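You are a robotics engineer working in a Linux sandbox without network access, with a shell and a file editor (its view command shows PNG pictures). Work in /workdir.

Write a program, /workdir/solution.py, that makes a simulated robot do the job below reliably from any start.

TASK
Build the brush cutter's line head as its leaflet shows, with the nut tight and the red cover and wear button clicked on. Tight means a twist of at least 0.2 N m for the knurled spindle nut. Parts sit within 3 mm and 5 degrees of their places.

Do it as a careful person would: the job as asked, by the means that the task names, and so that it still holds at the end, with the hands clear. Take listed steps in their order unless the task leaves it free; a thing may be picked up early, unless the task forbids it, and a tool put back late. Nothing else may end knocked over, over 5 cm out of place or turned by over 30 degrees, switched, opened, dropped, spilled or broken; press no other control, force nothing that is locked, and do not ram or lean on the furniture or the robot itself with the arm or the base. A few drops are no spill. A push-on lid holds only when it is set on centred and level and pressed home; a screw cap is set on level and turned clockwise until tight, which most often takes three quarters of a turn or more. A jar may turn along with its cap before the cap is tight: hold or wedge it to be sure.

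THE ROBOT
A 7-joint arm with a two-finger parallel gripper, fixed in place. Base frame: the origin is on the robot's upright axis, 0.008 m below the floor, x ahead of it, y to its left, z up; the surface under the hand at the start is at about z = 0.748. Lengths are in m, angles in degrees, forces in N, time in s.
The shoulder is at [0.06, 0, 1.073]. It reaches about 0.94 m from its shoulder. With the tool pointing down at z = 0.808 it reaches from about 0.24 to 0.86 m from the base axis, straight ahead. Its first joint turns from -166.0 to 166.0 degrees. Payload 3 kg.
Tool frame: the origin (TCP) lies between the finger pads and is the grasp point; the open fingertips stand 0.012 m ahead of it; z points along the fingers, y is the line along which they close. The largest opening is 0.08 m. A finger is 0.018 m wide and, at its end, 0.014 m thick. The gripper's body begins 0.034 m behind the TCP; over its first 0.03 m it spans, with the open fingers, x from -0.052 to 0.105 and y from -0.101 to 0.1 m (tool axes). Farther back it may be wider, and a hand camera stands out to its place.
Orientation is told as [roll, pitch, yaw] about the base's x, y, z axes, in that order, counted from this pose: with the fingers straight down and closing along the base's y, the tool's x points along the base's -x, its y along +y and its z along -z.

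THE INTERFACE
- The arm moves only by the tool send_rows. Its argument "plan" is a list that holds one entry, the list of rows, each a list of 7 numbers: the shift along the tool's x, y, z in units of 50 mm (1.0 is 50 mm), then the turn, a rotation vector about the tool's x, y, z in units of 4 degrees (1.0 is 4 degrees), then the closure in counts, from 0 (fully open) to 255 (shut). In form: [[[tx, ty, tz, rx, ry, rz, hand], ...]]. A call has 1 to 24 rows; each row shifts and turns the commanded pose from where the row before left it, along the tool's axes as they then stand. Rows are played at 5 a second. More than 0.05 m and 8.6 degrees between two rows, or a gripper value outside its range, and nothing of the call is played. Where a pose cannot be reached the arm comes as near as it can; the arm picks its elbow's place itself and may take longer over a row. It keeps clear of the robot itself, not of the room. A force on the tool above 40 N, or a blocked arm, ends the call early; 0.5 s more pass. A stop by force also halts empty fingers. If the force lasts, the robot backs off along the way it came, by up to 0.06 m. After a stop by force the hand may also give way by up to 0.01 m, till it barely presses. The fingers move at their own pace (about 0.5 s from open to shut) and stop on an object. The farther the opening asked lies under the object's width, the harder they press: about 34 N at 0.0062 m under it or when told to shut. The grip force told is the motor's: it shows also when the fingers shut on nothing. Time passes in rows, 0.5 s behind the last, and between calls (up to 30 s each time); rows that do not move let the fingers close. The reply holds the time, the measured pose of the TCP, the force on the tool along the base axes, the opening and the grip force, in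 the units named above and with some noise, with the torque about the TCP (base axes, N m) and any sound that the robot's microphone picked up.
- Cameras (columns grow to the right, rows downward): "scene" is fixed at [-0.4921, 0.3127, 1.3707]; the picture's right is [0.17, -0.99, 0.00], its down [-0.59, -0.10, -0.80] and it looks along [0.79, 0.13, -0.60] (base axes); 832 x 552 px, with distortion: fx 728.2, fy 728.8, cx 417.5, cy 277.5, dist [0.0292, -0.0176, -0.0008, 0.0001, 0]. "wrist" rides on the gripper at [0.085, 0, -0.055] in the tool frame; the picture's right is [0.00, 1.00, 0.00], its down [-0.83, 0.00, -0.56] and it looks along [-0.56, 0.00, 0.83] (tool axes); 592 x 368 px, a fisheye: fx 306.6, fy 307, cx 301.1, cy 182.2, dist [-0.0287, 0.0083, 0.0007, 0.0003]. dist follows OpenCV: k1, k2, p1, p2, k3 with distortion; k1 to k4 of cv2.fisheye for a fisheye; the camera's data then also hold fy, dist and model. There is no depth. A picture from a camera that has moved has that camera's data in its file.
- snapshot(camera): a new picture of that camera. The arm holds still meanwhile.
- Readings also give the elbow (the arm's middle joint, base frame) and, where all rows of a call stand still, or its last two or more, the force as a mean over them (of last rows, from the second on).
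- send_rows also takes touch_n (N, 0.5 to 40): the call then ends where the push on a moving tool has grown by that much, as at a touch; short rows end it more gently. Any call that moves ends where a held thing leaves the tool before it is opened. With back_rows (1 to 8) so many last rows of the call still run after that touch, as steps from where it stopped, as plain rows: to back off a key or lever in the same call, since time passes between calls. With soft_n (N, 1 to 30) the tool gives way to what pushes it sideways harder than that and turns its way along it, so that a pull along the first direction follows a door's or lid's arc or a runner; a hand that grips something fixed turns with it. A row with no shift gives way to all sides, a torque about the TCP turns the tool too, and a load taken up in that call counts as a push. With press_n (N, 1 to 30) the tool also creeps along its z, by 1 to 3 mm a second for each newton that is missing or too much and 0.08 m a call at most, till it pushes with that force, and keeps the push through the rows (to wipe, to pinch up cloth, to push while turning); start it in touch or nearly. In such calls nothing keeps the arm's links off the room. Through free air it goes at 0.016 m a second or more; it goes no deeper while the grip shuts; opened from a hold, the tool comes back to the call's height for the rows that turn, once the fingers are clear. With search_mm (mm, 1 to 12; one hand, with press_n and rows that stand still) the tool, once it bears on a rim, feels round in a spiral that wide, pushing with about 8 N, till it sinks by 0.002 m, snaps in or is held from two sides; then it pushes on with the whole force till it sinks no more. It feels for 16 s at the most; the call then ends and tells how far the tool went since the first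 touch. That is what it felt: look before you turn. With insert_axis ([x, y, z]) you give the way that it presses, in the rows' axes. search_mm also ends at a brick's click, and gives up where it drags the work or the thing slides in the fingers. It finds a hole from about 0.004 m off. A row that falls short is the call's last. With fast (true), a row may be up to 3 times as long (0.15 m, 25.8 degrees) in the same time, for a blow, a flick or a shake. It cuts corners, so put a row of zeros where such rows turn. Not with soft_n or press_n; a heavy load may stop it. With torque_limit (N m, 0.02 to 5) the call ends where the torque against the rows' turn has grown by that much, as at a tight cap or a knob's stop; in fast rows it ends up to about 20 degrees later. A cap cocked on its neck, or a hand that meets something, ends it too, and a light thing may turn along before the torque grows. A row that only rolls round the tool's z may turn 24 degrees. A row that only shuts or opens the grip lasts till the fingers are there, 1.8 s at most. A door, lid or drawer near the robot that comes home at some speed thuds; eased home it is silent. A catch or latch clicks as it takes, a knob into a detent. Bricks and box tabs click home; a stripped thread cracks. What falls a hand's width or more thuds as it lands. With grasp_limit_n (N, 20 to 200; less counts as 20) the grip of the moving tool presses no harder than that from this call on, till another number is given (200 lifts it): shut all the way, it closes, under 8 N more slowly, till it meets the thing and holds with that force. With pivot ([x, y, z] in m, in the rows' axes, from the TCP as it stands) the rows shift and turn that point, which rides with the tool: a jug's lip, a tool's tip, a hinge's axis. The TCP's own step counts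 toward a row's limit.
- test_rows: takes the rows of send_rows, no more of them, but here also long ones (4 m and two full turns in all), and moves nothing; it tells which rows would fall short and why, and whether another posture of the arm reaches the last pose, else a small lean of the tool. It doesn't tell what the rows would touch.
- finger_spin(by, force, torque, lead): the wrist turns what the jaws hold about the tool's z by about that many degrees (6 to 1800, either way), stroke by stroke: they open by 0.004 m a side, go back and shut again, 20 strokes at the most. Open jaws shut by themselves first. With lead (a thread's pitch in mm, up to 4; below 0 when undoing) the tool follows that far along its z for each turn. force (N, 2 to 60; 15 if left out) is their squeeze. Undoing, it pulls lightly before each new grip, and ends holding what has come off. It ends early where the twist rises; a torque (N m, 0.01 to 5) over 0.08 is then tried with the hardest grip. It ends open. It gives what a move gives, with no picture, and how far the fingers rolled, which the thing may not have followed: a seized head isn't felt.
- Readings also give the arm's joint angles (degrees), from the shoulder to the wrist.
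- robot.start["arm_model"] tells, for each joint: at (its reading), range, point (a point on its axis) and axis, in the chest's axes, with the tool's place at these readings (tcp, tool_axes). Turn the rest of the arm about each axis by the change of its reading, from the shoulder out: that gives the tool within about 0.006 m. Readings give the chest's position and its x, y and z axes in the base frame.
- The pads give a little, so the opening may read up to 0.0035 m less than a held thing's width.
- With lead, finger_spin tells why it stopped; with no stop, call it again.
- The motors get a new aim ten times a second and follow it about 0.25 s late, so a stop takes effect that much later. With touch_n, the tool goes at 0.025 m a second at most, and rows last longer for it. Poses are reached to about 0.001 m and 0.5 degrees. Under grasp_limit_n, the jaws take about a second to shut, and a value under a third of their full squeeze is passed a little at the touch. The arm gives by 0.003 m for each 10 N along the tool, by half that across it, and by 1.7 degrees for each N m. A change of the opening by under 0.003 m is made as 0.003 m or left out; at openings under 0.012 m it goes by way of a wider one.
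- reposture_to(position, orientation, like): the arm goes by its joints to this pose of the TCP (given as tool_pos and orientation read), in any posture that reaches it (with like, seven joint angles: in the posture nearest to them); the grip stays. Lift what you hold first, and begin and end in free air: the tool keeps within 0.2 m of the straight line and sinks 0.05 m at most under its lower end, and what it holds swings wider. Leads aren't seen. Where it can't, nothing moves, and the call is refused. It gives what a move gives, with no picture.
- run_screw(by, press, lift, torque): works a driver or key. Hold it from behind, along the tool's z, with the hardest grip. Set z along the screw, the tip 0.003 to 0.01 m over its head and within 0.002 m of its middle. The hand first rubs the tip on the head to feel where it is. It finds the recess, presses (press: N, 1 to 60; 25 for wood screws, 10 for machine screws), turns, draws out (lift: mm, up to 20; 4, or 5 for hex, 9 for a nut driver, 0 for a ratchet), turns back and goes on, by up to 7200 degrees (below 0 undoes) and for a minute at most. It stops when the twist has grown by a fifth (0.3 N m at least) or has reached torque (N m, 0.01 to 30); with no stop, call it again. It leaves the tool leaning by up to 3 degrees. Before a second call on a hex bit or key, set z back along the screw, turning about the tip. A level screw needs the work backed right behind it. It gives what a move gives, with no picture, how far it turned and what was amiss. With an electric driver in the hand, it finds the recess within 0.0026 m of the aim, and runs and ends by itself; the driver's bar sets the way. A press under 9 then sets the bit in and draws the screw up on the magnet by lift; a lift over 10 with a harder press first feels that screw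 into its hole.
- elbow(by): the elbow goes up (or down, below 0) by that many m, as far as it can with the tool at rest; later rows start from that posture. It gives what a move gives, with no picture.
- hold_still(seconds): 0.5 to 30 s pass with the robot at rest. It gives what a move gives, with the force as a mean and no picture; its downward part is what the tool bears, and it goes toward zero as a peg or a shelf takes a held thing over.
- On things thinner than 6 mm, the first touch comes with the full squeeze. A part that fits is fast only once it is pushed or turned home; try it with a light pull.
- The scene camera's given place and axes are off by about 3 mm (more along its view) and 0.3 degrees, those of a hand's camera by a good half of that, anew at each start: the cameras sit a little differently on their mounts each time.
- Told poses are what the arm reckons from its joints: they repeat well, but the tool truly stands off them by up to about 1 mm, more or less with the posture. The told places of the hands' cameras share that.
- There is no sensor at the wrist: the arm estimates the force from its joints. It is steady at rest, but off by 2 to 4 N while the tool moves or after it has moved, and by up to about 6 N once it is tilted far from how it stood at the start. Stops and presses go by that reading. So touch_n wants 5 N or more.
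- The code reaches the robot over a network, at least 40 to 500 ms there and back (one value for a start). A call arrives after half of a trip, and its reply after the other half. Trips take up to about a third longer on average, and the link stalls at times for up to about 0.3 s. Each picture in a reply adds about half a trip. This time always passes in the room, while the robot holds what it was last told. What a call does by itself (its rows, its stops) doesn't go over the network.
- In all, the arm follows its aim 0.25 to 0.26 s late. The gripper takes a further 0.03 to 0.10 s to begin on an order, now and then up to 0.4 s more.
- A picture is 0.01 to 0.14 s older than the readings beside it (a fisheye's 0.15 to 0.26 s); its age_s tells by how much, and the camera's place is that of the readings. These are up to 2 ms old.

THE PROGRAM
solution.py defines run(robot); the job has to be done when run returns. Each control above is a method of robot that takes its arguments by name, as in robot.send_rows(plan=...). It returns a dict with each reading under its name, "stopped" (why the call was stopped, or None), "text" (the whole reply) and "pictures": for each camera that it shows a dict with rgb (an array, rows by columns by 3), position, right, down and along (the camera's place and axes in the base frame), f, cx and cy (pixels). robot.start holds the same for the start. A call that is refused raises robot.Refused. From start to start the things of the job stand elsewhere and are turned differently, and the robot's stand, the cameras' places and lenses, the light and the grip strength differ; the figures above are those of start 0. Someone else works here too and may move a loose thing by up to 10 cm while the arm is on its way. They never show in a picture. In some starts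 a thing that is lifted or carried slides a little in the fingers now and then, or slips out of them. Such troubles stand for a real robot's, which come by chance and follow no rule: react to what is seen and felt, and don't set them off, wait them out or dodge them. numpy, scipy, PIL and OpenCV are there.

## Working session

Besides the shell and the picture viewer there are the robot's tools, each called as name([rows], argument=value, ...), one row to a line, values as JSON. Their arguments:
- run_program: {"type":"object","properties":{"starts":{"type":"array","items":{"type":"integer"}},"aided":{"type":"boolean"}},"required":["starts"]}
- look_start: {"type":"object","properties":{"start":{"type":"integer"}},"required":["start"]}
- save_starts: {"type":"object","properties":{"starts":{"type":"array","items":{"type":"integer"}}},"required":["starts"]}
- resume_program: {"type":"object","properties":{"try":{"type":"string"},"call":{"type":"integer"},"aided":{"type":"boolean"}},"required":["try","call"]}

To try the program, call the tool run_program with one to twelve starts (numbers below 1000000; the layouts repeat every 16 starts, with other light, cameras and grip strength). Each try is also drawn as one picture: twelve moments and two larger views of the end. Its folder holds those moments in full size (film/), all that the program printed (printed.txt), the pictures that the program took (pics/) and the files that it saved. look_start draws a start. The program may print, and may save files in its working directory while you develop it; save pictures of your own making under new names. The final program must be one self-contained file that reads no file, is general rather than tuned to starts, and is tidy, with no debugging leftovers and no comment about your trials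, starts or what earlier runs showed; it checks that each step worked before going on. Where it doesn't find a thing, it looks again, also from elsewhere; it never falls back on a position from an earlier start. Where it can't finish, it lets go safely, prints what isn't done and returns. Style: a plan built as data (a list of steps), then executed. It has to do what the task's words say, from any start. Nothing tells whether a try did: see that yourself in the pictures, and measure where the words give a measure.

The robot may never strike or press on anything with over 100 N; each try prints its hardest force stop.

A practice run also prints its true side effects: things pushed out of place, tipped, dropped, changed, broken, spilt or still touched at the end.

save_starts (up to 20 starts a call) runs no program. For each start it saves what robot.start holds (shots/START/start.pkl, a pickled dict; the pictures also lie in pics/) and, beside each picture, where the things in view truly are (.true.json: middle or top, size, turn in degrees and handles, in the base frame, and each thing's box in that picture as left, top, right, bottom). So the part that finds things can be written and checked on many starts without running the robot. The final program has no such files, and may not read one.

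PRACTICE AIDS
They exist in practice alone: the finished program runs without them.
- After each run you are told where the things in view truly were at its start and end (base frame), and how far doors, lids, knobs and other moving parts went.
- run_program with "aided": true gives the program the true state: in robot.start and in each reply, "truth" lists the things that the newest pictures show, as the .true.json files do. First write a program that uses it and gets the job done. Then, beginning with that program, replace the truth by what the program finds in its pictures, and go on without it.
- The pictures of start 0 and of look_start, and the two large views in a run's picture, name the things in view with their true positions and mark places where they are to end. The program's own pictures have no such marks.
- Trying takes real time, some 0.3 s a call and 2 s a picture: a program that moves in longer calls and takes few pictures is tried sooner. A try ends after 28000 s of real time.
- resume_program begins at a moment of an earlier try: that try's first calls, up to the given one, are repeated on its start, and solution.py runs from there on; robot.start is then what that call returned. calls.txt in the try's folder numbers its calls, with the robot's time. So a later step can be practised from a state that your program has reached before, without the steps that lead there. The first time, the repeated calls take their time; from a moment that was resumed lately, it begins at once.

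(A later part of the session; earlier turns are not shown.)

```bash
cd /workdir; cat src/80_fit.py
```

```text
# ---------------------------------------------------------------- fitting

THREAD_PITCH = 1.25
STROKE = 240.0
STROKE_END = -100.0
TIGHT = 0.2
MOST_MISFIT = 2.9


@dataclass(frozen=True)
class Fitting:
    """One picture of the leaflet: a part, and the height of its foot over the bench once it is fitted.

    The part first meets the work with its foot at `entry`. In the fingers it may stop up to `slack` over
    its seat; `fasten`, if any, then brings it home. An eyelet's seat lies `aside` of the spindle.
    """
    part: Part
    height: float
    entry: float
    slack: float
    fasten: object = None
    aside: float = 0.0


def misfit(part, pose, seat):
    """How far the part's rims are from their places, on average."""
    return np.linalg.norm(pose.apply(part.shape.rims) - seat.apply(part.shape.rims), axis=1).mean()


class Fitter(Handler):
    """Puts the parts on the gear head."""

    def seat_of(self, fitting):
        """The eyelets' seats go with the housing, which has some play on the spindle."""
        bench = self.bench
        base = bench.fitted.get(SPOOL_HOUSING, bench.head) if fitting.aside else bench.head
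        return Pose([*base.apply((fitting.aside, 0, 0))[:2], bench.level + fitting.height], base.R)

    def keep_in_reach(self, fitting):
        """Moves the part aside if, by its turn, the growing line head would make it hard to take."""
        for _ in range(4):
            if self.would_be_blocked(fitting):
                self.lay_ready(fitting.part, self.seat_of(fitting))

    def would_be_blocked(self, fitting):
        bench, pose, fitted = self.bench, self.locate(fitting.part), self.bench.fitted
        bench.fitted = {earlier.part: self.seat_of(earlier) for earlier in LEAFLET_ORDER[:LEAFLET_ORDER.index(fitting)]}
        cost = least_cost(self.useful_grasps(fitting.part, pose, self.seat_of(fitting)))
        bench.fitted = fitted
        return cost > 45

    def fit(self, fitting):
        """Brings the part to its seat, unless a mishap has left it there; then fastens it and looks whether it sits right."""
        part, seat = fitting.part, self.seat_of(fitting)
        if not self.is_left_on_seat(fitting, seat):
            self.fetch(part, seat)
            self.set_on(fitting, seat)
        elif fitting.fasten:
            grasp = min(grasps(part, self.bench.loose[part], 0), key=lambda grasp: abs(self.arm.twist(grasp.tool)))
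            if not self.take(part, replace(grasp, opening=part.width + 8)):
                raise Trouble("it has moved")
        if fitting.fasten:
            fitting.fasten(self, seat)
        self.let_go(part.width + 7, 45)
        self.check(fitting)

    def is_left_on_seat(self, fitting, seat):
        last_seen = self.bench.last_seen.get(fitting.part)
        pose = last_seen is not None and length((last_seen - seat.p)[:2]) < 25 and self.look_on_seat(fitting)
        return pose and misfit(fitting.part, pose, seat) < (fitting.slack if fitting.fasten else MOST_MISFIT)

    def height_over(self, seat):
        return (self.arm.pose @ self.hold.pose).p[2] - seat.p[2]

    def over_seat(self, seat, height):
        options = self.seatings(self.hold.part, self.hold.pose, seat)
        if not options:
            raise Trouble("it sits in the fingers so that it cannot be fitted")
        return options[0].tool.shifted((height - HOVER) * UP)

    def set_on(self, fitting, seat):
        """Lowers the held part on its seat. While it lands on a rim, it is dabbed on at the likeliest place that is left."""
        arm, lead = self.arm, fitting.entry - fitting.height
        self.carry(self.over_seat(seat, lead + 14))
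        self.check_hold()
        seated, places = self.over_seat(seat, 0), grid(3, 0.15)
        chances, height = (2 + (places ** 2).sum(axis=1)) ** -3.0, lead + 2.5
        arm.clicked = False
        for _ in range(40):
            place = places[chances.argmax()]
            arm.move(seated.shifted(place + (height + 1.5) * UP))
            arm.feel(-(height + 5.5) * UP)
            height = self.height_over(seat)
            if height < fitting.slack:
                return
            for tried, certainty in (((arm.pose @ self.hold.pose).p - seat.p, 0.9), (place, 0.5)):
                chances *= 1 - certainty * np.exp(-((places - tried)[:, :2] ** 2).sum(axis=1) / 0.25)
        raise Trouble("it does not go down on its seat")

    def screw_down(self, seat):
        """Starts the nut on its thread, then runs it down, stroke by stroke, until the wrist feels that it is tight."""
        arm, to_go = self.arm, max(self.height_over(seat), 0)
        strokes = int(np.ceil(to_go / THREAD_PITCH * 360 / STROKE))
        level, lowest = arm.pose.p[2] - 0.8, arm.pose.p[2] - to_go
        axis = (arm.pose @ self.hold.pose).p[:2]
        arm.roll(max(arm.twist(arm.aim) - STROKE_END, 1), step=12)
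        self.forget_hold()
        for stroke in range(strokes + 6):
            arm.open_to(SPINDLE_NUT.width + 7)
            arm.roll(arm.twist(arm.aim) - STROKE_END - STROKE)
            arm.move(Pose([*axis, max(level, lowest)], tool_axes(arm.outward(seat.p) + STROKE_END + STROKE)))
            tight = stroke >= strokes and self.greatest_twist() > TIGHT
            self.grip_nut()
            arm.roll(arm.twist(arm.aim) - STROKE_END)
            if tight:
                return
            level -= THREAD_PITCH * STROKE / 360
        raise Trouble("it does not get tight")

    def grip_nut(self):
        self.arm.open_to(0)
        if abs(self.arm.gap - SPINDLE_NUT.width) > 2.5:
            raise Trouble("it has come off the stud")

    def greatest_twist(self):
        """Turns slowly, first with open fingers and then gripping. Returns the most twist that gripping added, in N m."""
        arm, twists = self.arm, []
        for count in range(34):
            if count == 12:
                self.grip_nut()
            arm.roll(2)
            twists.append(arm.reply["ft_torque"][2])
        return np.convolve(twists[12:], np.ones(4) / 4, "valid").max() - np.mean(twists[2:12])

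    def press_home(self, seat):
        """Presses straight down until the part has clicked."""
        arm = self.arm
        for _ in range(3):
            arm.play([arm.aim] * 15, press_n=30)
            arm.move(arm.pose)
            if arm.clicked:
                return
        raise Trouble("it does not click")

    def push_home(self, seat):
        """Lets go of the button and presses it in with the shut fingers."""
        arm = self.arm
        self.let_go(WEAR_BUTTON.width + 8, 22)
        arm.open_to(0)
        arm.feel(-20 * UP)
        self.press_home(seat)
        arm.move(arm.aim.shifted(10 * UP))

    def look_on_seat(self, fitting):
        """Looks from two sides for the part on or over its seat. Returns its pose, or None."""
        bench, part, seat = self.bench, fitting.part, self.seat_of(fitting)
        self.arm.opening = WIDEST
        views = [self.look_at(part.shape.middle(seat), 150, yaw, bench.screens(part)) for yaw in (45, -45)]
        shifts = stacked(grid(3, 0.5), np.arange(-2, fitting.entry - fitting.height + 2))
        score, pose = fit_near(part.shape, seat, views, shifts, LEVEL, range(-12, 13, 2))
        bench.fitted.pop(part, None)
        bench.loose.pop(part, None)
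        if part.margin(score, pose) > 0:
            bench.loose[part] = pose
        return bench.loose.get(part)

    def check(self, fitting, most_misfit=MOST_MISFIT):
        """Makes sure that the part is seen to sit on its seat."""
        seat, pose = self.seat_of(fitting), self.look_on_seat(fitting)
        if not pose:
            raise Trouble("it is not to be seen on its seat")
        if misfit(fitting.part, pose, seat) > most_misfit:
            raise Trouble("it does not sit right")
        self.bench.fitted[fitting.part] = self.bench.loose.pop(fitting.part)

    def free_hand(self):
        """Puts down what the fingers still hold, and lifts them clear."""
        arm, hold = self.arm, self.hold
        if hold and arm.opening == 0 and arm.gap > 2:
            try:
                arm.move(self.within_reach(arm.aim.shifted(45 * UP)), step=10)
                self.put_down(settled(hold.part, arm.pose @ hold.pose).R)
                return
            except Trouble as trouble:
                print(f"Putting down the {hold.part.name}: {trouble}.")
            if self.hold and arm.gap > 2:
                arm.feel((self.bench.level - arm.aim.p[2]) * UP, step=4)
        self.let_go(arm.gap + 6, 45)


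# ---------------------------------------------------------------- the plan

@dataclass(frozen=True)
class Step:
    words: str
    action: object
    arguments: tuple = ()
    tries: int = 2
    needed: bool = True


LEAFLET_ORDER = [
    Fitting(GRASS_CUP, height=50, entry=81, slack=1.7),
    Fitting(DRIVE_PLATE, height=53, entry=81, slack=10),
    Fitting(SPOOL_HOUSING, height=64.5, entry=81, slack=2.5),
    Fitting(SPINDLE_NUT, height=69, entry=101, slack=8.7, fasten=Fitter.screw_down),
    Fitting(FIRST_EYELET, height=80.5, entry=101, slack=5, aside=-44.25),
    Fitting(SECOND_EYELET, height=80.5, entry=101, slack=5, aside=44.25),
    Fitting(BUMP_SPRING, height=84, entry=101, slack=2.5),
    Fitting(LINE_SPOOL, height=69, entry=107, slack=3),
    Fitting(BUMP_KNOB, height=97, entry=107, slack=3),
    Fitting(SPOOL_COVER, height=95, entry=125, slack=4.5, fasten=Fitter.press_home),
    Fitting(WEAR_BUTTON, height=119, entry=125, slack=4.5, fasten=Fitter.push_home),
]
FIND_PARTS = Step("find the parts", Fitter.survey)
FREE_HAND = Step("take the hand clear", Fitter.free_hand, needed=False)


def build_plan():
    fits = [Step(f"fit the {fitting.part.name}", Fitter.fit, (fitting,), tries=7) for fitting in LEAFLET_ORDER]
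    precautions = [Step(f"keep the {fitting.part.name} in reach", Fitter.keep_in_reach, (fitting,), tries=3, needed=False)
                   for fitting in LEAFLET_ORDER]
    return [
        Step("find the gear head", Fitter.sight_gear_head),
        Step("measure the gear head", Fitter.measure_gear_head),
        FIND_PARTS,
        *fits[:2],
        *precautions[3:],
        *fits[2:4],
        Step("check the housing under the tight nut", Fitter.check, (LEAFLET_ORDER[2], HOUSING.radius * np.radians(5))),
        *fits[4:],
        FREE_HAND,
    ]


def attempt(fitter, step):
    """Tries the step once. Returns whether it worked."""
    try:
        step.action(fitter, *step.arguments)
        return True
    except (Trouble, fitter.robot.Refused) as trouble:
        print(f"Trying to {step.words}: {trouble}.")
        return False


def carry_out(fitter, step):
    """Does the step, starting it over after a mishap. Returns whether the plan can go on."""
    for count in range(step.tries):
        if count and count % 2 == 0:
            attempt(fitter, FIND_PARTS)
        if attempt(fitter, step):
            return True
        attempt(fitter, FREE_HAND)
    return not step.needed


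def run(robot):
    fitter, plan = Fitter(robot), build_plan()
    while plan and carry_out(fitter, plan[0]):
        plan.pop(0)
    print(f"Not done: {', '.join(step.words for step in plan if step.needed)}." if plan else "The line head is built.")
```

```bash
cd /workdir; cat src/00_head.py src/10_shapes.py src/15_dims.py
```

```text
"""Builds the brush cutter's line head on its gear head, in the leaflet's order.

Lengths are in mm and angles in degrees; the robot's metres are converted at the interface.
"""
from dataclasses import dataclass, replace
from itertools import islice, takewhile

import cv2
import numpy as np
from scipy import ndimage
from scipy.spatial import KDTree
from scipy.spatial.transform import Rotation

UP = np.array([0.0, 0.0, 1.0])
NO_POINTS = np.zeros((0, 3))


class Trouble(Exception):
    """A step did not go as it should."""


def turn(vector):
    """Rotation matrix of a rotation vector given in degrees."""
    return cv2.Rodrigues(np.radians(np.asarray(vector, float)))[0]


def turn_of(matrix):
    """Rotation vector, in degrees, of a rotation matrix."""
    return Rotation.from_matrix(matrix).as_rotvec(degrees=True)


def wrap(angle, period=360.0):
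    return (angle + period / 2) % period - period / 2


def heading(vector):
    return float(np.degrees(np.arctan2(vector[1], vector[0])))


def length(vector):
    return float(np.linalg.norm(vector))


def unit(vector):
    return vector / max(length(vector), 1e-9)


class Pose:
    """A rigid placement: rotation R and position p."""

    def __init__(self, p=(0, 0, 0), R=None):
        self.p = np.array(p, float)
        self.R = np.eye(3) if R is None else np.array(R, float)

    @staticmethod
    def upright(p, yaw=0.0):
        return Pose(p, turn(UP * yaw))

    def __matmul__(self, other):
        return Pose(self.apply(other.p), self.R @ other.R)

    def apply(self, points):
        return np.asarray(points, float) @ self.R.T + self.p

    def local(self, points):
        return (np.asarray(points, float) - self.p) @ self.R

    def inverse(self):
        return Pose(-self.p @ self.R, self.R.T)

    def shifted(self, shift):
        return Pose(self.p + shift, self.R)

    def nudged(self, step):
        """Shifted by step[:3] and turned about its own origin by step[3:], both in the outer axes."""
        return Pose(self.p + step[:3], turn(step[3:]) @ self.R)

    @property
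    def yaw(self):
        return heading(self.R[:, 0])

    @property
    def tilt(self):
        return float(np.degrees(np.arccos(np.clip(self.R[2, 2], -1, 1))))

    @property
    def tipped(self):
        return self.tilt > 30


# ---------------------------------------------------------------- shapes

@dataclass
class Prism:
    """An upright disc from z0 to z1, trimmed to |x| <= hx and |y| <= hy. It is added or cut away."""
    z0: float
    z1: float
    r: float = 999.0
    hx: float = 999.0
    hy: float = 999.0
    x: float = 0.0
    y: float = 0.0
    taper: float = 0.0
    cut: bool = False
    edges: str = "top foot side"

    def radius(self, z):
        return self.r - self.taper * (z - self.z0) / (self.z1 - self.z0)

    def holds(self, q):
        x, y, z = q[..., 0] - self.x, q[..., 1] - self.y, q[..., 2]
        return ((z >= self.z0) & (z <= self.z1) & (np.abs(x) <= self.hx) & (np.abs(y) <= self.hy)
                & (x * x + y * y <= self.radius(z) ** 2))

    def outline(self, z, spacing):
        """Points and tangents of the cross section at height z."""
        r = self.radius(z)
        a = np.linspace(0, 2 * np.pi, 4 * int(max(4, np.pi * r / 2 / spacing)), endpoint=False)
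        points, tangents = [np.c_[r * np.cos(a), r * np.sin(a)]], [np.c_[-np.sin(a), np.cos(a)]]
        for across, along, axis in ((self.hx, self.hy, np.array([0.0, 1.0])), (self.hy, self.hx, np.array([1.0, 0.0]))):
            if across < r:
                reach = min(along, np.sqrt(r * r - across * across)) - 0.6
                run = np.linspace(-reach, reach, int(2 * reach / spacing) + 2)
                for side in (-across, across):
                    points.append(run[:, None] * axis + side * axis[::-1])
                    tangents.append(np.tile(axis, (len(run), 1)))
        points, tangents = np.vstack(points), np.vstack(tangents)
        keep = (np.abs(points) <= (self.hx, self.hy)).all(axis=1)
        count = keep.sum()
        return np.c_[points[keep] + (self.x, self.y), np.full(count, z)], np.c_[tangents[keep], np.zeros(count)]

    def uprights(self, eye, spacing):
        """Points on the upright edges seen from eye: a box's corners or a cylinder's flanks."""
        if self.r > np.hypot(self.hx, self.hy):
            feet = np.array([(sx * self.hx, sy * self.hy) for sx in (-1, 1) for sy in (-1, 1)])
        else:
            sight = eye[:2] - (self.x, self.y)
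            if self.taper or length(sight) < 1.1 * self.r:
                return NO_POINTS
            a = np.arctan2(sight[1], sight[0]) + np.arccos(self.r / length(sight)) * np.array([-1, 1])
            feet = self.r * np.c_[np.cos(a), np.sin(a)]
            feet = feet[(np.abs(feet) <= (self.hx, self.hy)).all(axis=1)]
        heights = np.arange(self.z0 + 1, self.z1 - 0.9, spacing)
        return np.array([(x + self.x, y + self.y, z) for x, y in feet for z in heights]).reshape(-1, 3)


class Shape:
    """A solid made of prisms, with the edges that a camera can see on it. Tipped over, it may look like another."""

    def __init__(self, prisms, spacing=2.0, keyed=False, marks=(), when_tipped=None):
        self.prisms, self.spacing, self.keyed, self.when_tipped = prisms, spacing, keyed, when_tipped or self
        rims = [p.outline(z, spacing) for p in prisms for z, word in ((p.z0, "foot"), (p.z1, "top")) if word in p.edges]
        points, tangents = (np.vstack(column) for column in zip(*rims))
        keep = self.on_crease(points, tangents)
        self.points, self.tangents = (np.vstack(column) for column in zip((points[keep], tangents[keep]), *marks))
        self.rims = np.vstack([p.outline(z, spacing)[0] for p in prisms if not p.cut for z in (p.z0, p.z1)])
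        self.bounds = np.array([self.rims.min(axis=0), self.rims.max(axis=0)])
        self.height = self.bounds[1, 2]
        self.radius = float(np.linalg.norm(self.rims[:, :2], axis=1).max())

    def middle(self, pose):
        return pose.apply(UP * self.height / 2)

    def lowest(self, pose):
        return float(pose.apply(self.rims)[:, 2].min())

    def resting(self, place, axes):
        """The pose in which the shape, turned that way, has its middle over the place and touches its level."""
        turned = Pose(R=axes)
        return turned.shifted(place - (*self.middle(turned)[:2], self.lowest(turned)))

    def holds(self, q):
        inside = np.zeros(q.shape[:-1], bool)
        for prism in self.prisms:
            inside = inside & ~prism.holds(q) if prism.cut else inside | prism.holds(q)
        return inside

    def filled_around(self, points, tangents):
        """How many of twelve probes round each edge point lie in the solid."""
        first = np.cross(tangents, (0.0, 0.001, 1.0))
        first /= np.linalg.norm(first, axis=1, keepdims=True)
        a = np.radians(np.arange(15, 360, 30))[:, None, None]
        return self.holds(points + 0.3 * (np.cos(a) * first + np.sin(a) * np.cross(tangents, first))).sum(axis=0)

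    def on_crease(self, points, tangents):
        return ~np.isin(self.filled_around(points, tangents), (0, 6, 12))

    def hides(self, points, eye):
        """Whether the solid stands between each point and the eye."""
        rays = eye - points + 1e-9
        lengths = np.linalg.norm(rays, axis=1)
        rays /= lengths[:, None]
        bounds = (self.bounds[:, None] - points) / rays
        enter, leave = np.maximum(bounds.min(axis=0).max(axis=1), 0.7), np.minimum(bounds.max(axis=0).min(axis=1), lengths)
        hidden = enter < leave
        steps = np.linspace(enter[hidden], leave[hidden], 40)[..., None]
        hidden[hidden] = self.holds((points[hidden] + steps * rays[hidden]).astype(np.float32)).any(axis=0)
        return hidden

    def edges_from(self, eye):
        """Points and tangents of the edges in sight of eye, all in the shape's own frame."""
        sides = np.vstack([NO_POINTS] + [p.uprights(eye, self.spacing) for p in self.prisms if "side" in p.edges])
        along = np.tile(UP, (len(sides), 1))
        real = ~np.isin(self.filled_around(sides, along), (0, 12))
        points, tangents = np.vstack([self.points, sides[real]]), np.vstack([self.tangents, along[real]])
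        seen = ~self.hides(points, eye)
        return points[seen], tangents[seen]


def hole(z0, z1, edges="top foot", **size):
    return Prism(z0, z1, cut=True, edges=edges, **size)


def bore_mark(x, z, r):
    """Points and tangents of a circle on the face at x."""
    a = np.radians(np.arange(0, 360, 10))
    return np.c_[np.full(len(a), x), r * np.cos(a), z + r * np.sin(a)], np.c_[0 * a, -np.sin(a), np.cos(a)]


GEAR_HEAD = Shape(
    [Prism(0, 6, hx=55.8, hy=69.6, y=29, edges="top foot"),
     Prism(6, 41, hx=25.1, hy=11, y=82, edges="top"),
     Prism(6, 46, hx=19, hy=36, y=36, edges=""),
     Prism(6, 44, r=24.6, edges="side"),
     Prism(44, 50, r=19.9, edges="top"),
     Prism(50, 53, r=10.1, edges="top"),
     Prism(53, 69, r=6.8, hy=5),
     Prism(69, 80.4, r=3.8, edges="top side")]
    + [Prism(6, 10.8, r=4.6, x=x, y=y, edges="top") for x in (-45, 45) for y in (-30.3, 87.5)],
    keyed=True)
LEAFLET = Shape([Prism(-2, 0, hx=210, hy=149, y=149, edges="top")], spacing=8, keyed=True)
LEAFLET_SLOPE = Pose(R=turn((60, 0, 0)))
CUP = Shape([Prism(0, 11.6, r=28.9), hole(2.2, 11.6, r=26.2, edges="top"), hole(0, 2.2, r=12, edges="top")])
PLATE = Shape([Prism(0, 11.4, r=21.9), hole(0, 11.4, r=7.4, hy=5.4, edges="top")], spacing=1.0, keyed=True)
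HOUSING = Shape(
    [Prism(0, 36, r=48.8, hx=45.8), hole(3.8, 36, r=45.6, hx=42.7), hole(0, 3.8, r=7.5, hy=5.6)]
    + [hole(16.5, 36, hx=1.6, hy=6.2, x=x, edges="top foot side") for x in (-44.25, 44.25)],
    keyed=True)
NUT = Shape([Prism(0, 15.6, r=12.5), Prism(15.6, 20.8, r=7.3)], spacing=1.2)
EYELET = Shape(
    [Prism(0, 18.4, hx=2.6, hy=5.5, edges="top foot")] + [Prism(0, 18.4, hx=1.2, hy=8.4, x=x) for x in (-3.7, 3.7)],
    spacing=1.0, keyed=True, marks=[bore_mark(x, 9.5, 2.7) for x in (-4.9, 4.9)])
COILS = Shape([Prism(0, 20.2, r=10.5), hole(0, 20.2, r=8.5)], spacing=1.2,
              marks=[Prism(0, 20.2, r=10.5).outline(z, 1.2) for z in range(2, 19, 2)])
SPRING = Shape([Prism(0, 1, r=9.5, edges=""), Prism(1, 20.2, r=10.5), hole(0, 20.2, r=8.5, edges="top")], spacing=1.2,
               when_tipped=COILS)
SPOOL = Shape([Prism(0, 2.2, r=32.1), Prism(2.2, 25.5, r=29.5), Prism(25.5, 27.8, r=32.1), Prism(27.8, 37.5, r=18),
               hole(0, 37.5, r=13.8, edges="top")])
KNOB = Shape([Prism(0, 2.7, r=25), Prism(2.7, 26.3, r=21.4), Prism(26.3, 28, r=21.4, taper=1.7, edges="top"),
              hole(21.5, 28, r=9.3)])
COVER = Shape([Prism(0, 5.3, r=42, edges=""), Prism(5.3, 7.7, r=50), Prism(7.7, 19.6, r=26.1),
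               hole(0, 19.6, r=22.2, edges="top")])
BUTTON_CAP = [Prism(6, 11.5, r=17), Prism(11.5, 15, r=17, taper=3.5, edges="top")]
BUTTON = Shape([Prism(0, 6, r=8.5, edges=""), *BUTTON_CAP], spacing=1.2,
               when_tipped=Shape([Prism(0, 6, r=8.5), *BUTTON_CAP], spacing=1.2))
SPINDLE_TOP = 81.0

# Colours against the bench top, as the lowest and highest lightness, warmth and greenness.
STEEL = ((-0.8, -0.4, -0.15), (0.9, 0.12, 0.08))
WHITE = ((-0.1, -0.4, -0.15), (0.9, 0.1, 0.08))
BLACK = ((-2.5, -0.6, -0.2), (-0.3, -0.05, 0.05))
BRASS = ((-1.0, 0.25, 0.03), (0.6, 1.3, 0.4))
YELLOW = ((-0.8, 0.5, 0.12), (0.4, 2.5, 1.0))
RED = ((-1.0, 0.3, -1.5), (0.2, 2.0, -0.3))

STANDING, ON_SIDE, ON_END, UPSIDE_DOWN = (0, 0, 0), (0, 90, 0), (90, 0, 0), (0, 180, 0)


@dataclass(frozen=True, eq=False)
class Part:
    """A loose part. The fingers take it where it is `width` wide, with their tips `tips` above its foot.

    `lies` lists, as rotation vectors, how it may lie after a fall. `least_match` tells how well it has to
    match the pictures to count as seen: standing, and tipped over.
    """
    name: str
    shape: Shape
    colour: tuple
    width: float
    tips: float
    lies: tuple
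    least_match: tuple = (0.45, 0.4)

    def margin(self, score, pose):
        return score - self.least_match[pose.tipped]


GRASS_CUP = Part("grass cup", CUP, STEEL, 57, 2, (UPSIDE_DOWN, ON_SIDE))
DRIVE_PLATE = Part("drive plate", PLATE, BRASS, 43.5, 5, (ON_SIDE,), (0.55, 0.45))
SPOOL_HOUSING = Part("spool housing", HOUSING, BLACK, 4, 16, (ON_END,))
SPINDLE_NUT = Part("spindle nut", NUT, BLACK, 25, 6, (UPSIDE_DOWN, ON_SIDE, (0, 135, 0)))
FIRST_EYELET = Part("first eyelet", EYELET, STEEL, 10, 4, (ON_SIDE, ON_END), (0.38, 0.33))
SECOND_EYELET = Part("second eyelet", EYELET, STEEL, 10, 4, (ON_SIDE, ON_END), (0.38, 0.33))
BUMP_SPRING = Part("bump spring", SPRING, STEEL, 21.5, 5, (ON_SIDE,), (0.38, 0.25))
LINE_SPOOL = Part("line spool", SPOOL, WHITE, 35.5, 29.5, (UPSIDE_DOWN, ON_SIDE))
BUMP_KNOB = Part("bump knob", KNOB, YELLOW, 42.5, 10, (UPSIDE_DOWN, (0, 99, 0)))
SPOOL_COVER = Part("spool cover", COVER, RED, 53, 9.3, (UPSIDE_DOWN,))
WEAR_BUTTON = Part("wear button", BUTTON, STEEL, 33, 4, (UPSIDE_DOWN, ON_SIDE))
PLAINEST_FIRST = (SPOOL_COVER, SPOOL_HOUSING, LINE_SPOOL, BUMP_KNOB, DRIVE_PLATE, GRASS_CUP, SPINDLE_NUT,
                  WEAR_BUTTON, BUMP_SPRING, FIRST_EYELET, SECOND_EYELET)
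```

```bash
cd /workdir; cat src/20_vision.py src/30_find.py src/50_room.py
```

```text
# ---------------------------------------------------------------- seeing

def sample(image, uv):
    """Bilinear values of an image at pixel positions of any array shape."""
    grid = uv.reshape(-1, uv.shape[-2], 2).astype(np.float32)
    values = cv2.remap(image, grid, None, cv2.INTER_LINEAR, borderMode=cv2.BORDER_REPLICATE)
    return values.reshape(uv.shape[:-1] + image.shape[2:])


def unscreened(points, eye, screens):
    """Which of the points none of the (shape, pose) pairs hides from the eye."""
    free = np.ones(len(points), bool)
    for screen, place in screens:
        free &= ~screen.hides(place.local(points), place.local(eye))
    return free


class View:
    """One picture with its camera. `screens` are (shape, pose) pairs that may hide what is sought."""

    def __init__(self, picture, mount=None, screens=()):
        self.picture, self.screens = picture, list(screens)
        self.rgb = np.ascontiguousarray(picture["rgb"], np.uint8)
        axes = np.array([picture["right"], picture["down"], picture["along"]], float).T
        self.told = Pose(1000 * np.array(picture["position"]), Rotation.from_matrix(axes).as_matrix())
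        self.remount(np.zeros(6) if mount is None else mount)
        r, g, b = cv2.split(np.log(cv2.GaussianBlur(self.rgb.astype(np.float32), (0, 0), 0.7) + 25))
        self.tone = cv2.merge([(r + g + b) / 3, 1.2 * (r - b), 1.2 * (g - (r + b) / 2)])
        self.fields = {}

    def remount(self, mount):
        self.pose = self.told @ Pose().nudged(mount)

    def project(self, points, pose=None):
        q = (pose or self.pose).local(points)
        lens, k = self.picture, self.picture["dist"]
        x, y, z = q[..., 0], q[..., 1], q[..., 2]
        if lens["model"] == "fisheye":
            r = np.hypot(x, y) + 1e-9
            angle = np.arctan2(r, z)
            scale = angle * np.polyval([k[3], k[2], k[1], k[0], 1], angle * angle) / r
            u, v = x * scale, y * scale
        else:
            x, y = np.clip(x / np.maximum(z, 1), -1, 1), np.clip(y / np.maximum(z, 1), -1, 1)
            r2 = x * x + y * y
            scale = np.polyval([k[4], k[1], k[0], 1], r2)
            u = x * scale + 2 * k[2] * x * y + k[3] * (r2 + 2 * x * x)
            v = y * scale + 2 * k[3] * x * y + k[2] * (r2 + 2 * y * y)
        return np.stack([lens["cx"] + lens["f"] * u, lens["cy"] + lens["fy"] * v], axis=-1)

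    def onto_level(self, uv, z):
        """Where the ray through a pixel meets the level z."""
        lens = self.picture
        matrix = np.array([[lens["f"], 0, lens["cx"]], [0, lens["fy"], lens["cy"]], [0, 0, 1]])
        undistort = cv2.fisheye.undistortPoints if lens["model"] == "fisheye" else cv2.undistortPoints
        flat = undistort(np.array([[uv]], float), matrix, np.array(lens["dist"], float))
        ray = self.pose.R @ np.append(flat.ravel(), 1)
        return self.pose.p + ray * (z - self.pose.p[2]) / min(ray[2], -1e-3)

    def shows(self, uv, margin=4):
        rows, columns = self.rgb.shape[:2]
        u, v = uv[..., 0], uv[..., 1]
        inside = (u > margin) & (v > margin) & (u < columns - 1 - margin) & (v < rows - 1 - margin)
        if self.picture["model"] == "fisheye":
            inside &= np.hypot(u - self.picture["cx"], v - self.picture["cy"]) < 0.51 * columns
        return inside

    def sees(self, points):
        return self.shows(self.project(points), 10) & unscreened(points, self.pose.p, self.screens)

    def busyness(self):
        """From 0 on the plain bench top to 1 on sharp detail."""
        energy = sum((cv2.Sobel(self.tone, cv2.CV_32F, dx, 1 - dx, ksize=5, scale=1 / 128) ** 2).sum(axis=2) for dx in (0, 1))
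        return energy / (energy + 12 * np.median(energy) + 2e-4)

    def colour_of(self, middle, radius):
        """Colour of a thing against the bench top round it."""
        a = np.radians(np.arange(0, 360, 6))
        around = sample(self.tone, self.project(middle + (radius + 25) * np.c_[np.cos(a), np.sin(a), 0 * a]))
        lighter = around[around[:, 0] >= np.percentile(around[:, 0], 30)]
        return np.median(sample(self.tone, self.project(middle + grid(0.8 * radius, radius / 8))), axis=0) - np.median(lighter, axis=0)

    def field(self, blur):
        """Edge direction at each pixel as a doubled-angle vector whose length is near 1 on a clear edge."""
        if blur not in self.fields:
            tone = cv2.GaussianBlur(self.tone, (0, 0), blur)
            gx, gy = (cv2.Sobel(tone, cv2.CV_32F, dx, 1 - dx, scale=0.125) for dx in (1, 0))
            xx, yy, xy = (gx * gx).sum(axis=2), (gy * gy).sum(axis=2), (gx * gy).sum(axis=2)
            energy = xx + yy
            level = 0.5 * energy + cv2.GaussianBlur(energy, (0, 0), 2.5 + blur) + 6 * np.median(energy) + 1e-4
            self.fields[blur] = cv2.merge([(xx - yy) / level, 2 * xy / level])
        return self.fields[blur]

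    def edges(self, shape, pose):
        """The edges in sight: points in the shape's frame, their pixels and their normals in the picture."""
        points, tangents = (shape.when_tipped if pose.tipped else shape).edges_from(pose.local(self.pose.p))
        world = pose.apply(points)
        uv = self.project(world)
        along = self.project(pose.apply(points + 0.1 * tangents)) - uv
        size = np.linalg.norm(along, axis=1)
        keep = self.shows(uv) & (size > 0.03 * self.picture["f"] / length(pose.p - self.pose.p))
        keep[keep] = unscreened(world[keep], self.pose.p, self.screens)
        along = along[keep] / size[keep, None]
        return points[keep], uv[keep], np.c_[-along[:, 1], along[:, 0]]

    def agreement(self, uv, normals, blur):
        """How well the picture's edges run as the normals say, per point, from -1 to 1."""
        doubled = np.c_[normals[:, 0] ** 2 - normals[:, 1] ** 2, 2 * normals[:, 0] * normals[:, 1]]
        return (sample(self.field(blur), uv) * doubled.astype(np.float32)).sum(axis=-1)

    def nearest_edges(self, uv, normals, reach):
        """Distance in pixels, along each normal, to the likeliest edge, and a weight for it."""
        steps = np.arange(-reach - 1.0, reach + 1.01, 0.5)
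        line = uv[:, None] + steps[None, :, None] * normals[:, None]
        aside = normals[:, None, ::-1] * (1, -1)
        profile = sum(sample(self.tone, line + k * aside) for k in (-1, 0, 1)) / 3
        slope = np.linalg.norm(profile[:, 2:] - profile[:, :-2], axis=2)
        left, mid, right = slope[:, :-2], slope[:, 1:-1], slope[:, 2:]
        steps = steps[2:-2]
        merit = np.sqrt(mid) * ((mid >= left) & (mid > right)) * np.exp(-(steps / reach) ** 2)
        at = (np.arange(len(uv)), merit.argmax(axis=1))
        between = 0.25 * (right[at] - left[at]) / np.maximum(2 * mid[at] - left[at] - right[at], 1e-6)
        weight = (merit[at] > 0) * mid[at] ** 2 / (mid[at] ** 2 + 0.04 ** 2)
        return steps[at[1]] + np.clip(between, -0.25, 0.25), weight


def match(shape, pose, views, blur=0.6):
    """Mean agreement of the shape's edges with the pictures: about 0 for chance, over 0.4 for a good fit."""
    found = [view.agreement(uv, normals, blur) for view in views
             for _, uv, normals in [view.edges(shape, pose)] if len(uv)]
    return float(sum(map(np.sum, found)) / max(sum(map(len, found)), 40))


def weakest_match(shape, pose, view):
    """The match in the direction in which it is poorest; a mere straight line gets about 0."""
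    _, uv, normals = view.edges(shape, pose)
    agreement = view.agreement(uv, normals, 0.6) if len(uv) else 0
    return float(np.linalg.eigvals(np.linalg.solve(normals.T @ normals + np.eye(2), normals.T * agreement @ normals)).real.min())


def sweep(shape, poses, views, shifts, blur):
    """The best of all given poses under all given shifts, with its mean agreement."""
    best = (-1.0, poses[0])
    for pose in poses:
        total, count = np.zeros(len(shifts)), 0
        for view in views:
            points, uv, normals = view.edges(shape, pose)
            if len(uv):
                thin = slice(None, None, 1 + len(uv) // 200)
                world = pose.apply(points[thin])
                rates = np.stack([view.project(world + axis) - uv[thin] for axis in np.eye(3)])
                total += view.agreement(uv[thin] + np.tensordot(shifts, rates, 1), normals[thin], blur).sum(axis=1)
                count += len(world)
        if count and total.max() / count > best[0]:
            best = (total.max() / count, pose.shifted(shifts[total.argmax()]))
    return best


def grid(reach, step):
    """Level shifts that fill a disc."""
    run = np.arange(-int(reach / step), int(reach / step) + 1) * step
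    a, b = (v.ravel() for v in np.meshgrid(run, run))
    return np.c_[a, b, np.zeros(len(a))][np.hypot(a, b) <= reach + 1e-6]


def edge_equations(shape, pose, view, reach):
    """Weighted linear equations for a nudge of the pose (first six columns) and of the camera (last six)."""
    points, uv, normals = view.edges(shape, pose)
    if not len(uv):
        return np.zeros((0, 12)), np.zeros(0), np.zeros(0)
    offsets, weights = view.nearest_edges(uv, normals, reach)
    moved = [view.project(pose.nudged(step).apply(points)) for step in 0.01 * np.eye(6)]
    moved += [view.project(pose.apply(points), view.pose @ Pose().nudged(step)) for step in 0.01 * np.eye(6)]
    return ((np.array(moved) - uv) * normals).sum(axis=2).T / 0.01, offsets, weights


def robust_solve(rates, offsets, weights, reach, spread, drift):
    """Least squares that discounts outliers; each unknown, with its drift so far, is held to its spread."""
    answer, prior = np.zeros(rates.shape[1]), 1 / np.asarray(spread, float) ** 2
    for scale in (reach, reach / 2, reach / 3, reach / 3):
        trust = weights / (1 + ((offsets - rates @ answer) / scale) ** 2) ** 2
        answer = np.linalg.solve((rates.T * trust) @ rates + np.diag(prior), (rates.T * trust) @ offsets - prior * drift)
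    return answer


def refine(shape, pose, views, spread, axes=np.eye(3), reaches=(4, 3, 2, 2)):
    """Fits the pose to the pictures. `spread` tells how free it is along and about the given axes."""
    basis, drift = np.kron(np.eye(2), axes), np.zeros(6)
    for reach in reaches:
        rates, offsets, weights = (np.concatenate(c) for c in zip(*(edge_equations(shape, pose, v, reach) for v in views)))
        step = robust_solve(rates[:, :6] @ basis, offsets, weights, reach, spread, drift)
        pose, drift = pose.nudged(basis @ step), drift + step
    return pose


# ---------------------------------------------------------------- finding

FIXED = 1e-3
ON_BENCH = (10, 10, FIXED, FIXED, FIXED, 10)
LEVEL = (10, 10, 10, FIXED, FIXED, 10)


def find_gear_head(view, level):
    """The best fit of the gear head to any green patch of the picture, if the bench is at about that level."""
    r, g, b = cv2.split(cv2.GaussianBlur(view.rgb, (0, 0), 1.5).astype(np.float32))
    green = cv2.morphologyEx(((g > 1.2 * r + 5) & (g > 1.1 * b)).astype(np.uint8), cv2.MORPH_CLOSE, np.ones((5, 5)))
    patches = cv2.findContours(green, cv2.RETR_EXTERNAL, cv2.CHAIN_APPROX_SIMPLE)[0]
    best = (0.0, None)
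    for patch in sorted(patches, key=cv2.contourArea, reverse=True)[:4]:
        middle = view.onto_level(cv2.minAreaRect(patch)[0], level + 8) - 8 * UP
        if cv2.contourArea(patch) < 200 or length(middle[:2]) > 1000:
            continue
        guesses = [Pose.upright(middle, yaw) @ Pose((0, -29, 0)) for yaw in range(0, 360, 5)]
        pose = refine(GEAR_HEAD, sweep(GEAR_HEAD, guesses, [view], grid(36, 2.5), 1.3)[1], [view], ON_BENCH)
        best = max(best, (match(GEAR_HEAD, pose, [view]), pose), key=lambda fit: fit[0])
    return best


def find_leaflet(views, head):
    """Fit of the leaflet's card, which leans back behind the gear head; the origin is the middle of its foot."""
    guesses = [head @ Pose.upright((x, 170, 0), yaw) @ LEAFLET_SLOPE for x in (-60, 30, 120) for yaw in range(-30, 31, 2)]
    pose = sweep(LEAFLET, guesses, views, grid(80, 4), 1.8)[1]
    guesses = [pose.nudged(np.r_[0, 0, 0, UP * yaw]) for yaw in np.arange(-3, 3.1, 0.5)]
    pose = refine(LEAFLET, sweep(LEAFLET, guesses, views, grid(16, 1.5), 1.3)[1], views, LEVEL)
    return match(LEAFLET, pose, views, 1.3), pose


def calibrate(views, head, mount, height_spread, reaches):
    """Fits the gear head's pose and the error of the wrist camera's mount together."""
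    spread = (10, 10, height_spread, FIXED, FIXED, 5, 1, 1, 1.5, 0.1, 0.1, 0.1)
    for view in views:
        view.remount(mount)
    for reach in reaches:
        rates, offsets, weights = (np.concatenate(c) for c in zip(*(edge_equations(GEAR_HEAD, head, v, reach) for v in views)))
        step = robust_solve(rates, offsets, weights, reach, spread, np.r_[np.zeros(6), mount])
        head, mount = head.nudged(step[:6]), mount + step[6:]
        for view in views:
            view.remount(mount)
    return head, mount


def nearest_views(views, point, count=2):
    """The closest views that have the point in plain sight."""
    around = point + grid(10, 10)
    return sorted((v for v in views if v.sees(around).all()), key=lambda v: length(v.pose.p - point))[:count]


class Chart:
    """A map of the bench top, made from some views, that tells where there is any detail."""
    CELL = 3.0

    def __init__(self, views, frame, low, high):
        self.views = views
        x, y = np.meshgrid(*(np.arange(a, b, self.CELL) for a, b in zip(low, high)))
        self.places = frame.apply(np.stack([x, y, 0 * x], axis=-1))
        points = self.places + 12 * UP
        total, weights = np.zeros(x.shape), np.full(x.shape, 1e-3)
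        for view in views:
            weight = view.sees(points.reshape(-1, 3)).reshape(x.shape) * (300 / np.linalg.norm(points - view.pose.p, axis=2)) ** 4
            total, weights = total + weight * sample(view.busyness(), view.project(points)), weights + weight
        self.detail = (total / weights).astype(np.float32)

    def spots(self, radius, room):
        """Places where a blob of about that radius stands out, each with its strength from 0 to 1; the strongest first.

        `room` gives the distance of points from the things that are known already.
        """
        size = 0.7 * (radius + 4) / self.CELL
        unknown = room(self.places.reshape(-1, 3) + 3 * UP).reshape(self.detail.shape) > 3
        xx, yy, xy = (ndimage.gaussian_filter(self.detail * unknown, size, order, mode="nearest") for order in ((0, 2), (2, 0), (1, 1)))
        strength = -6 * size ** 2 * ((xx + yy) / 2 + np.hypot((xx - yy) / 2, xy))
        peaks = (strength == ndimage.maximum_filter(strength, int(size) + 2)) & (strength > 0.1)
        return sorted(zip(self.places[peaks], np.minimum(strength[peaks], 1)), key=lambda spot: -spot[1])

    def crowded(self):
        """The places that are taken up by something."""
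        return self.places[cv2.GaussianBlur(self.detail, (0, 0), 3) > 0.5]


def fit_resting(shape, lie, place, views, reach):
    """Fits a shape that lies as the rotation vector says, in any direction, within reach of a place."""
    pixel = length(views[0].pose.p - place) / views[0].picture["f"]
    yaws = range(0, 180, 15) if shape is EYELET or lie[1] % 180 == lie[0] == 0 else range(0, 360, 15)
    plainly_round = shape is not EYELET and len(yaws) == 12
    for guesses, shifts, blur in (((0,) if plainly_round else yaws, grid(reach, max(1.3 * pixel, reach / 22)), 1.0),
                                  ((0,) if plainly_round and not shape.keyed else yaws, grid(3 * pixel, 0.6 * pixel), 0.6)):
        pose = sweep(shape, [shape.resting(place, turn(UP * yaw) @ turn(lie)) for yaw in guesses], views, shifts, blur)[1]
        place = np.array([*shape.middle(pose)[:2], place[2]])
    return refine(shape, pose, views, ON_BENCH, reaches=(3, 2, 2, 2))


def has_colour(part, pose, view):
    colour = view.colour_of(pose.apply(0.6 * part.shape.height * UP), part.shape.radius)
    return bool(np.all((colour > part.colour[0]) & (colour < part.colour[1])))


def find_part(part, lies, chart, room):
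    """Fits of the part at the chart's spots, as (score, pose), the likeliest first."""
    fits, shape = [], part.shape
    for place, strength in chart.spots(shape.radius, room)[:16]:
        views = nearest_views(chart.views, place + 10 * UP)
        if views:
            poses = [fit_resting(shape, lie, place, views, 0.9 * shape.radius + 2) for lie in lies]
            score, pose = max(((match(shape, pose, views), pose) for pose in poses), key=lambda fit: fit[0])
            if room(shape.middle(pose)[None])[0] > 0.5 * shape.radius - 2 and (pose.tipped or has_colour(part, pose, views[0])):
                fits.append((score * (strength if shape.radius < 12 else 1), pose))
    return sorted((fit for fit in fits if fit[0] > 0.25 * part.least_match[fit[1].tipped]), key=lambda fit: -fit[0])


def fit_near(shape, pose, views, shifts, spread, turns):
    """Fits a shape that lies as the pose says, but for one of the shifts and, if that would show, of the turns."""
    turns = turns if shape.keyed or 10 < pose.tilt < 170 else (0,)
    guesses = [pose.nudged(np.r_[0, 0, 0, UP * yaw]) for yaw in turns]
    guesses = [guess.shifted(shape.middle(pose) - shape.middle(guess)) for guess in guesses]
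    pose = refine(shape, sweep(shape, guesses, views, shifts, 1.0)[1], views, spread)
    return match(shape, pose, views), pose


def strict_match(shape, pose, views):
    """The match after a small refit to each view, which has to hold for edges of all directions."""
    refits = [(fit_near(shape, pose, [view], grid(2, 0.4), ON_BENCH, range(-6, 7, 3)), view) for view in views]
    return np.mean([(score, 3 * weakest_match(shape, refit, view)) for (score, refit), view in refits], axis=0).min()


def stacked(shifts, heights):
    return np.vstack([shifts + height * UP for height in heights])


# ---------------------------------------------------------------- the bench

WORK_AREA = ((-400, -280), (450, 320))
WALL_BEHIND = 380.0


def box_distance(points, low, high):
    beyond = np.maximum(np.array(low) - points, points - np.array(high))
    return np.linalg.norm(np.maximum(beyond, 0), axis=-1) + np.minimum(beyond.max(axis=-1), 0)


def ring_distance(points, middle, inner, outer, top):
    radial = np.linalg.norm(points[:, :2] - middle[:2], axis=1)
    return box_distance(np.c_[radial, points[:, 2]], (inner, 0), (outer, top))


def part_distance(points, shape, pose):
    """Distances to the upright cylinder round a part; the standing housing counts as hollow."""
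    outline, middle = pose.apply(shape.rims), shape.middle(pose)
    radius, top = np.linalg.norm((outline - middle)[:, :2], axis=1).max(), outline[:, 2].max()
    if shape is HOUSING and pose.tilt < 5:
        return np.minimum(ring_distance(points, middle, radius - 3, radius, top), ring_distance(points, middle, -radius, radius, pose.p[2]))
    return ring_distance(points, middle, -radius, radius, top)


class Bench:
    """What is known of the things on the bench, and how much room they leave."""

    def __init__(self):
        self.head = None
        self.leaflet = None
        self.loose, self.fitted, self.last_seen = {}, {}, {}
        self.forget_layout()

    def forget_layout(self):
        """Forgets what lies on the bench top, but not what sits on the gear head."""
        self.loose = {part: pose for part, pose in self.loose.items() if part.shape.lowest(pose) > self.level + 20}
        self.clutter = KDTree(np.zeros((0, 2)))

    @property
    def level(self):
        return self.head.p[2]

    def in_work_area(self, point):
        return box_distance(self.head.local(point)[:2], *WORK_AREA) < 0

    def inner_places(self):
        """A grid of places in front of the leaflet, well within the area on which the parts are laid out."""
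        return self.head.apply(lattice(range(-240, 241, 20), range(-160, 81, 20), 0))

    def parts(self, without=None):
        return [(part.shape, pose) for part, pose in (self.loose | self.fitted).items() if part is not without]

    def screens(self, without=None):
        """What may hide a part from the camera."""
        return [(GEAR_HEAD, self.head), (LEAFLET, self.leaflet), *self.parts(without)]

    def known_distances(self, points, without=None):
        """How far each point is from the nearest of leaflet, wall behind it, gear head and parts."""
        on_head = self.head.local(points)
        stand = self.leaflet @ LEAFLET_SLOPE.inverse()
        distances = [np.maximum(box_distance(stand.local(points), (-210, 0, -50), (210, 195, 262)), self.leaflet.local(points)[:, 2]) - 5,
                     WALL_BEHIND - on_head[:, 1],
                     box_distance(on_head, (-56, -41, 0), (56, 99, 6)),
                     box_distance(np.abs(on_head - (0, 28.6, 0)), (40, 54, 0), (50, 64, 11)),
                     box_distance(on_head, (-25, 0, 0), (25, 102, 47)),
                     ring_distance(points, self.head.p, -25, 25, self.level + 50),
                     ring_distance(points, self.head.p, -8, 8, self.level + GEAR_HEAD.height)]
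        distances += [part_distance(points, shape, pose) for shape, pose in self.parts(without)]
        return np.min(distances, axis=0)

    def distances(self, points, without=None):
        """How far each point is from the nearest thing of any kind."""
        beside = np.minimum(self.clutter.query(points[:, :2])[0], 999)
        return np.minimum(self.known_distances(points, without), box_distance(np.c_[beside, points[:, 2] - self.level], (-3, 0), (3, 40)))

    def room(self, points, without=None):
        return float(self.distances(points, without).min())

    def note_clutter(self, places):
        """Keeps those of the places that no known thing accounts for, to stay clear of them."""
        self.clutter = KDTree(np.vstack([self.clutter.data, places[self.distances(places + 3 * UP) > 25, :2]]))

    def note_part(self, part, pose):
        """Keeps a part that was found, in place of the clutter that it may have been taken for."""
        places = self.clutter.data
        self.clutter = KDTree(places[np.linalg.norm(places - part.shape.middle(pose)[:2], axis=1) > part.shape.radius + 25])
        self.loose[part] = pose
```

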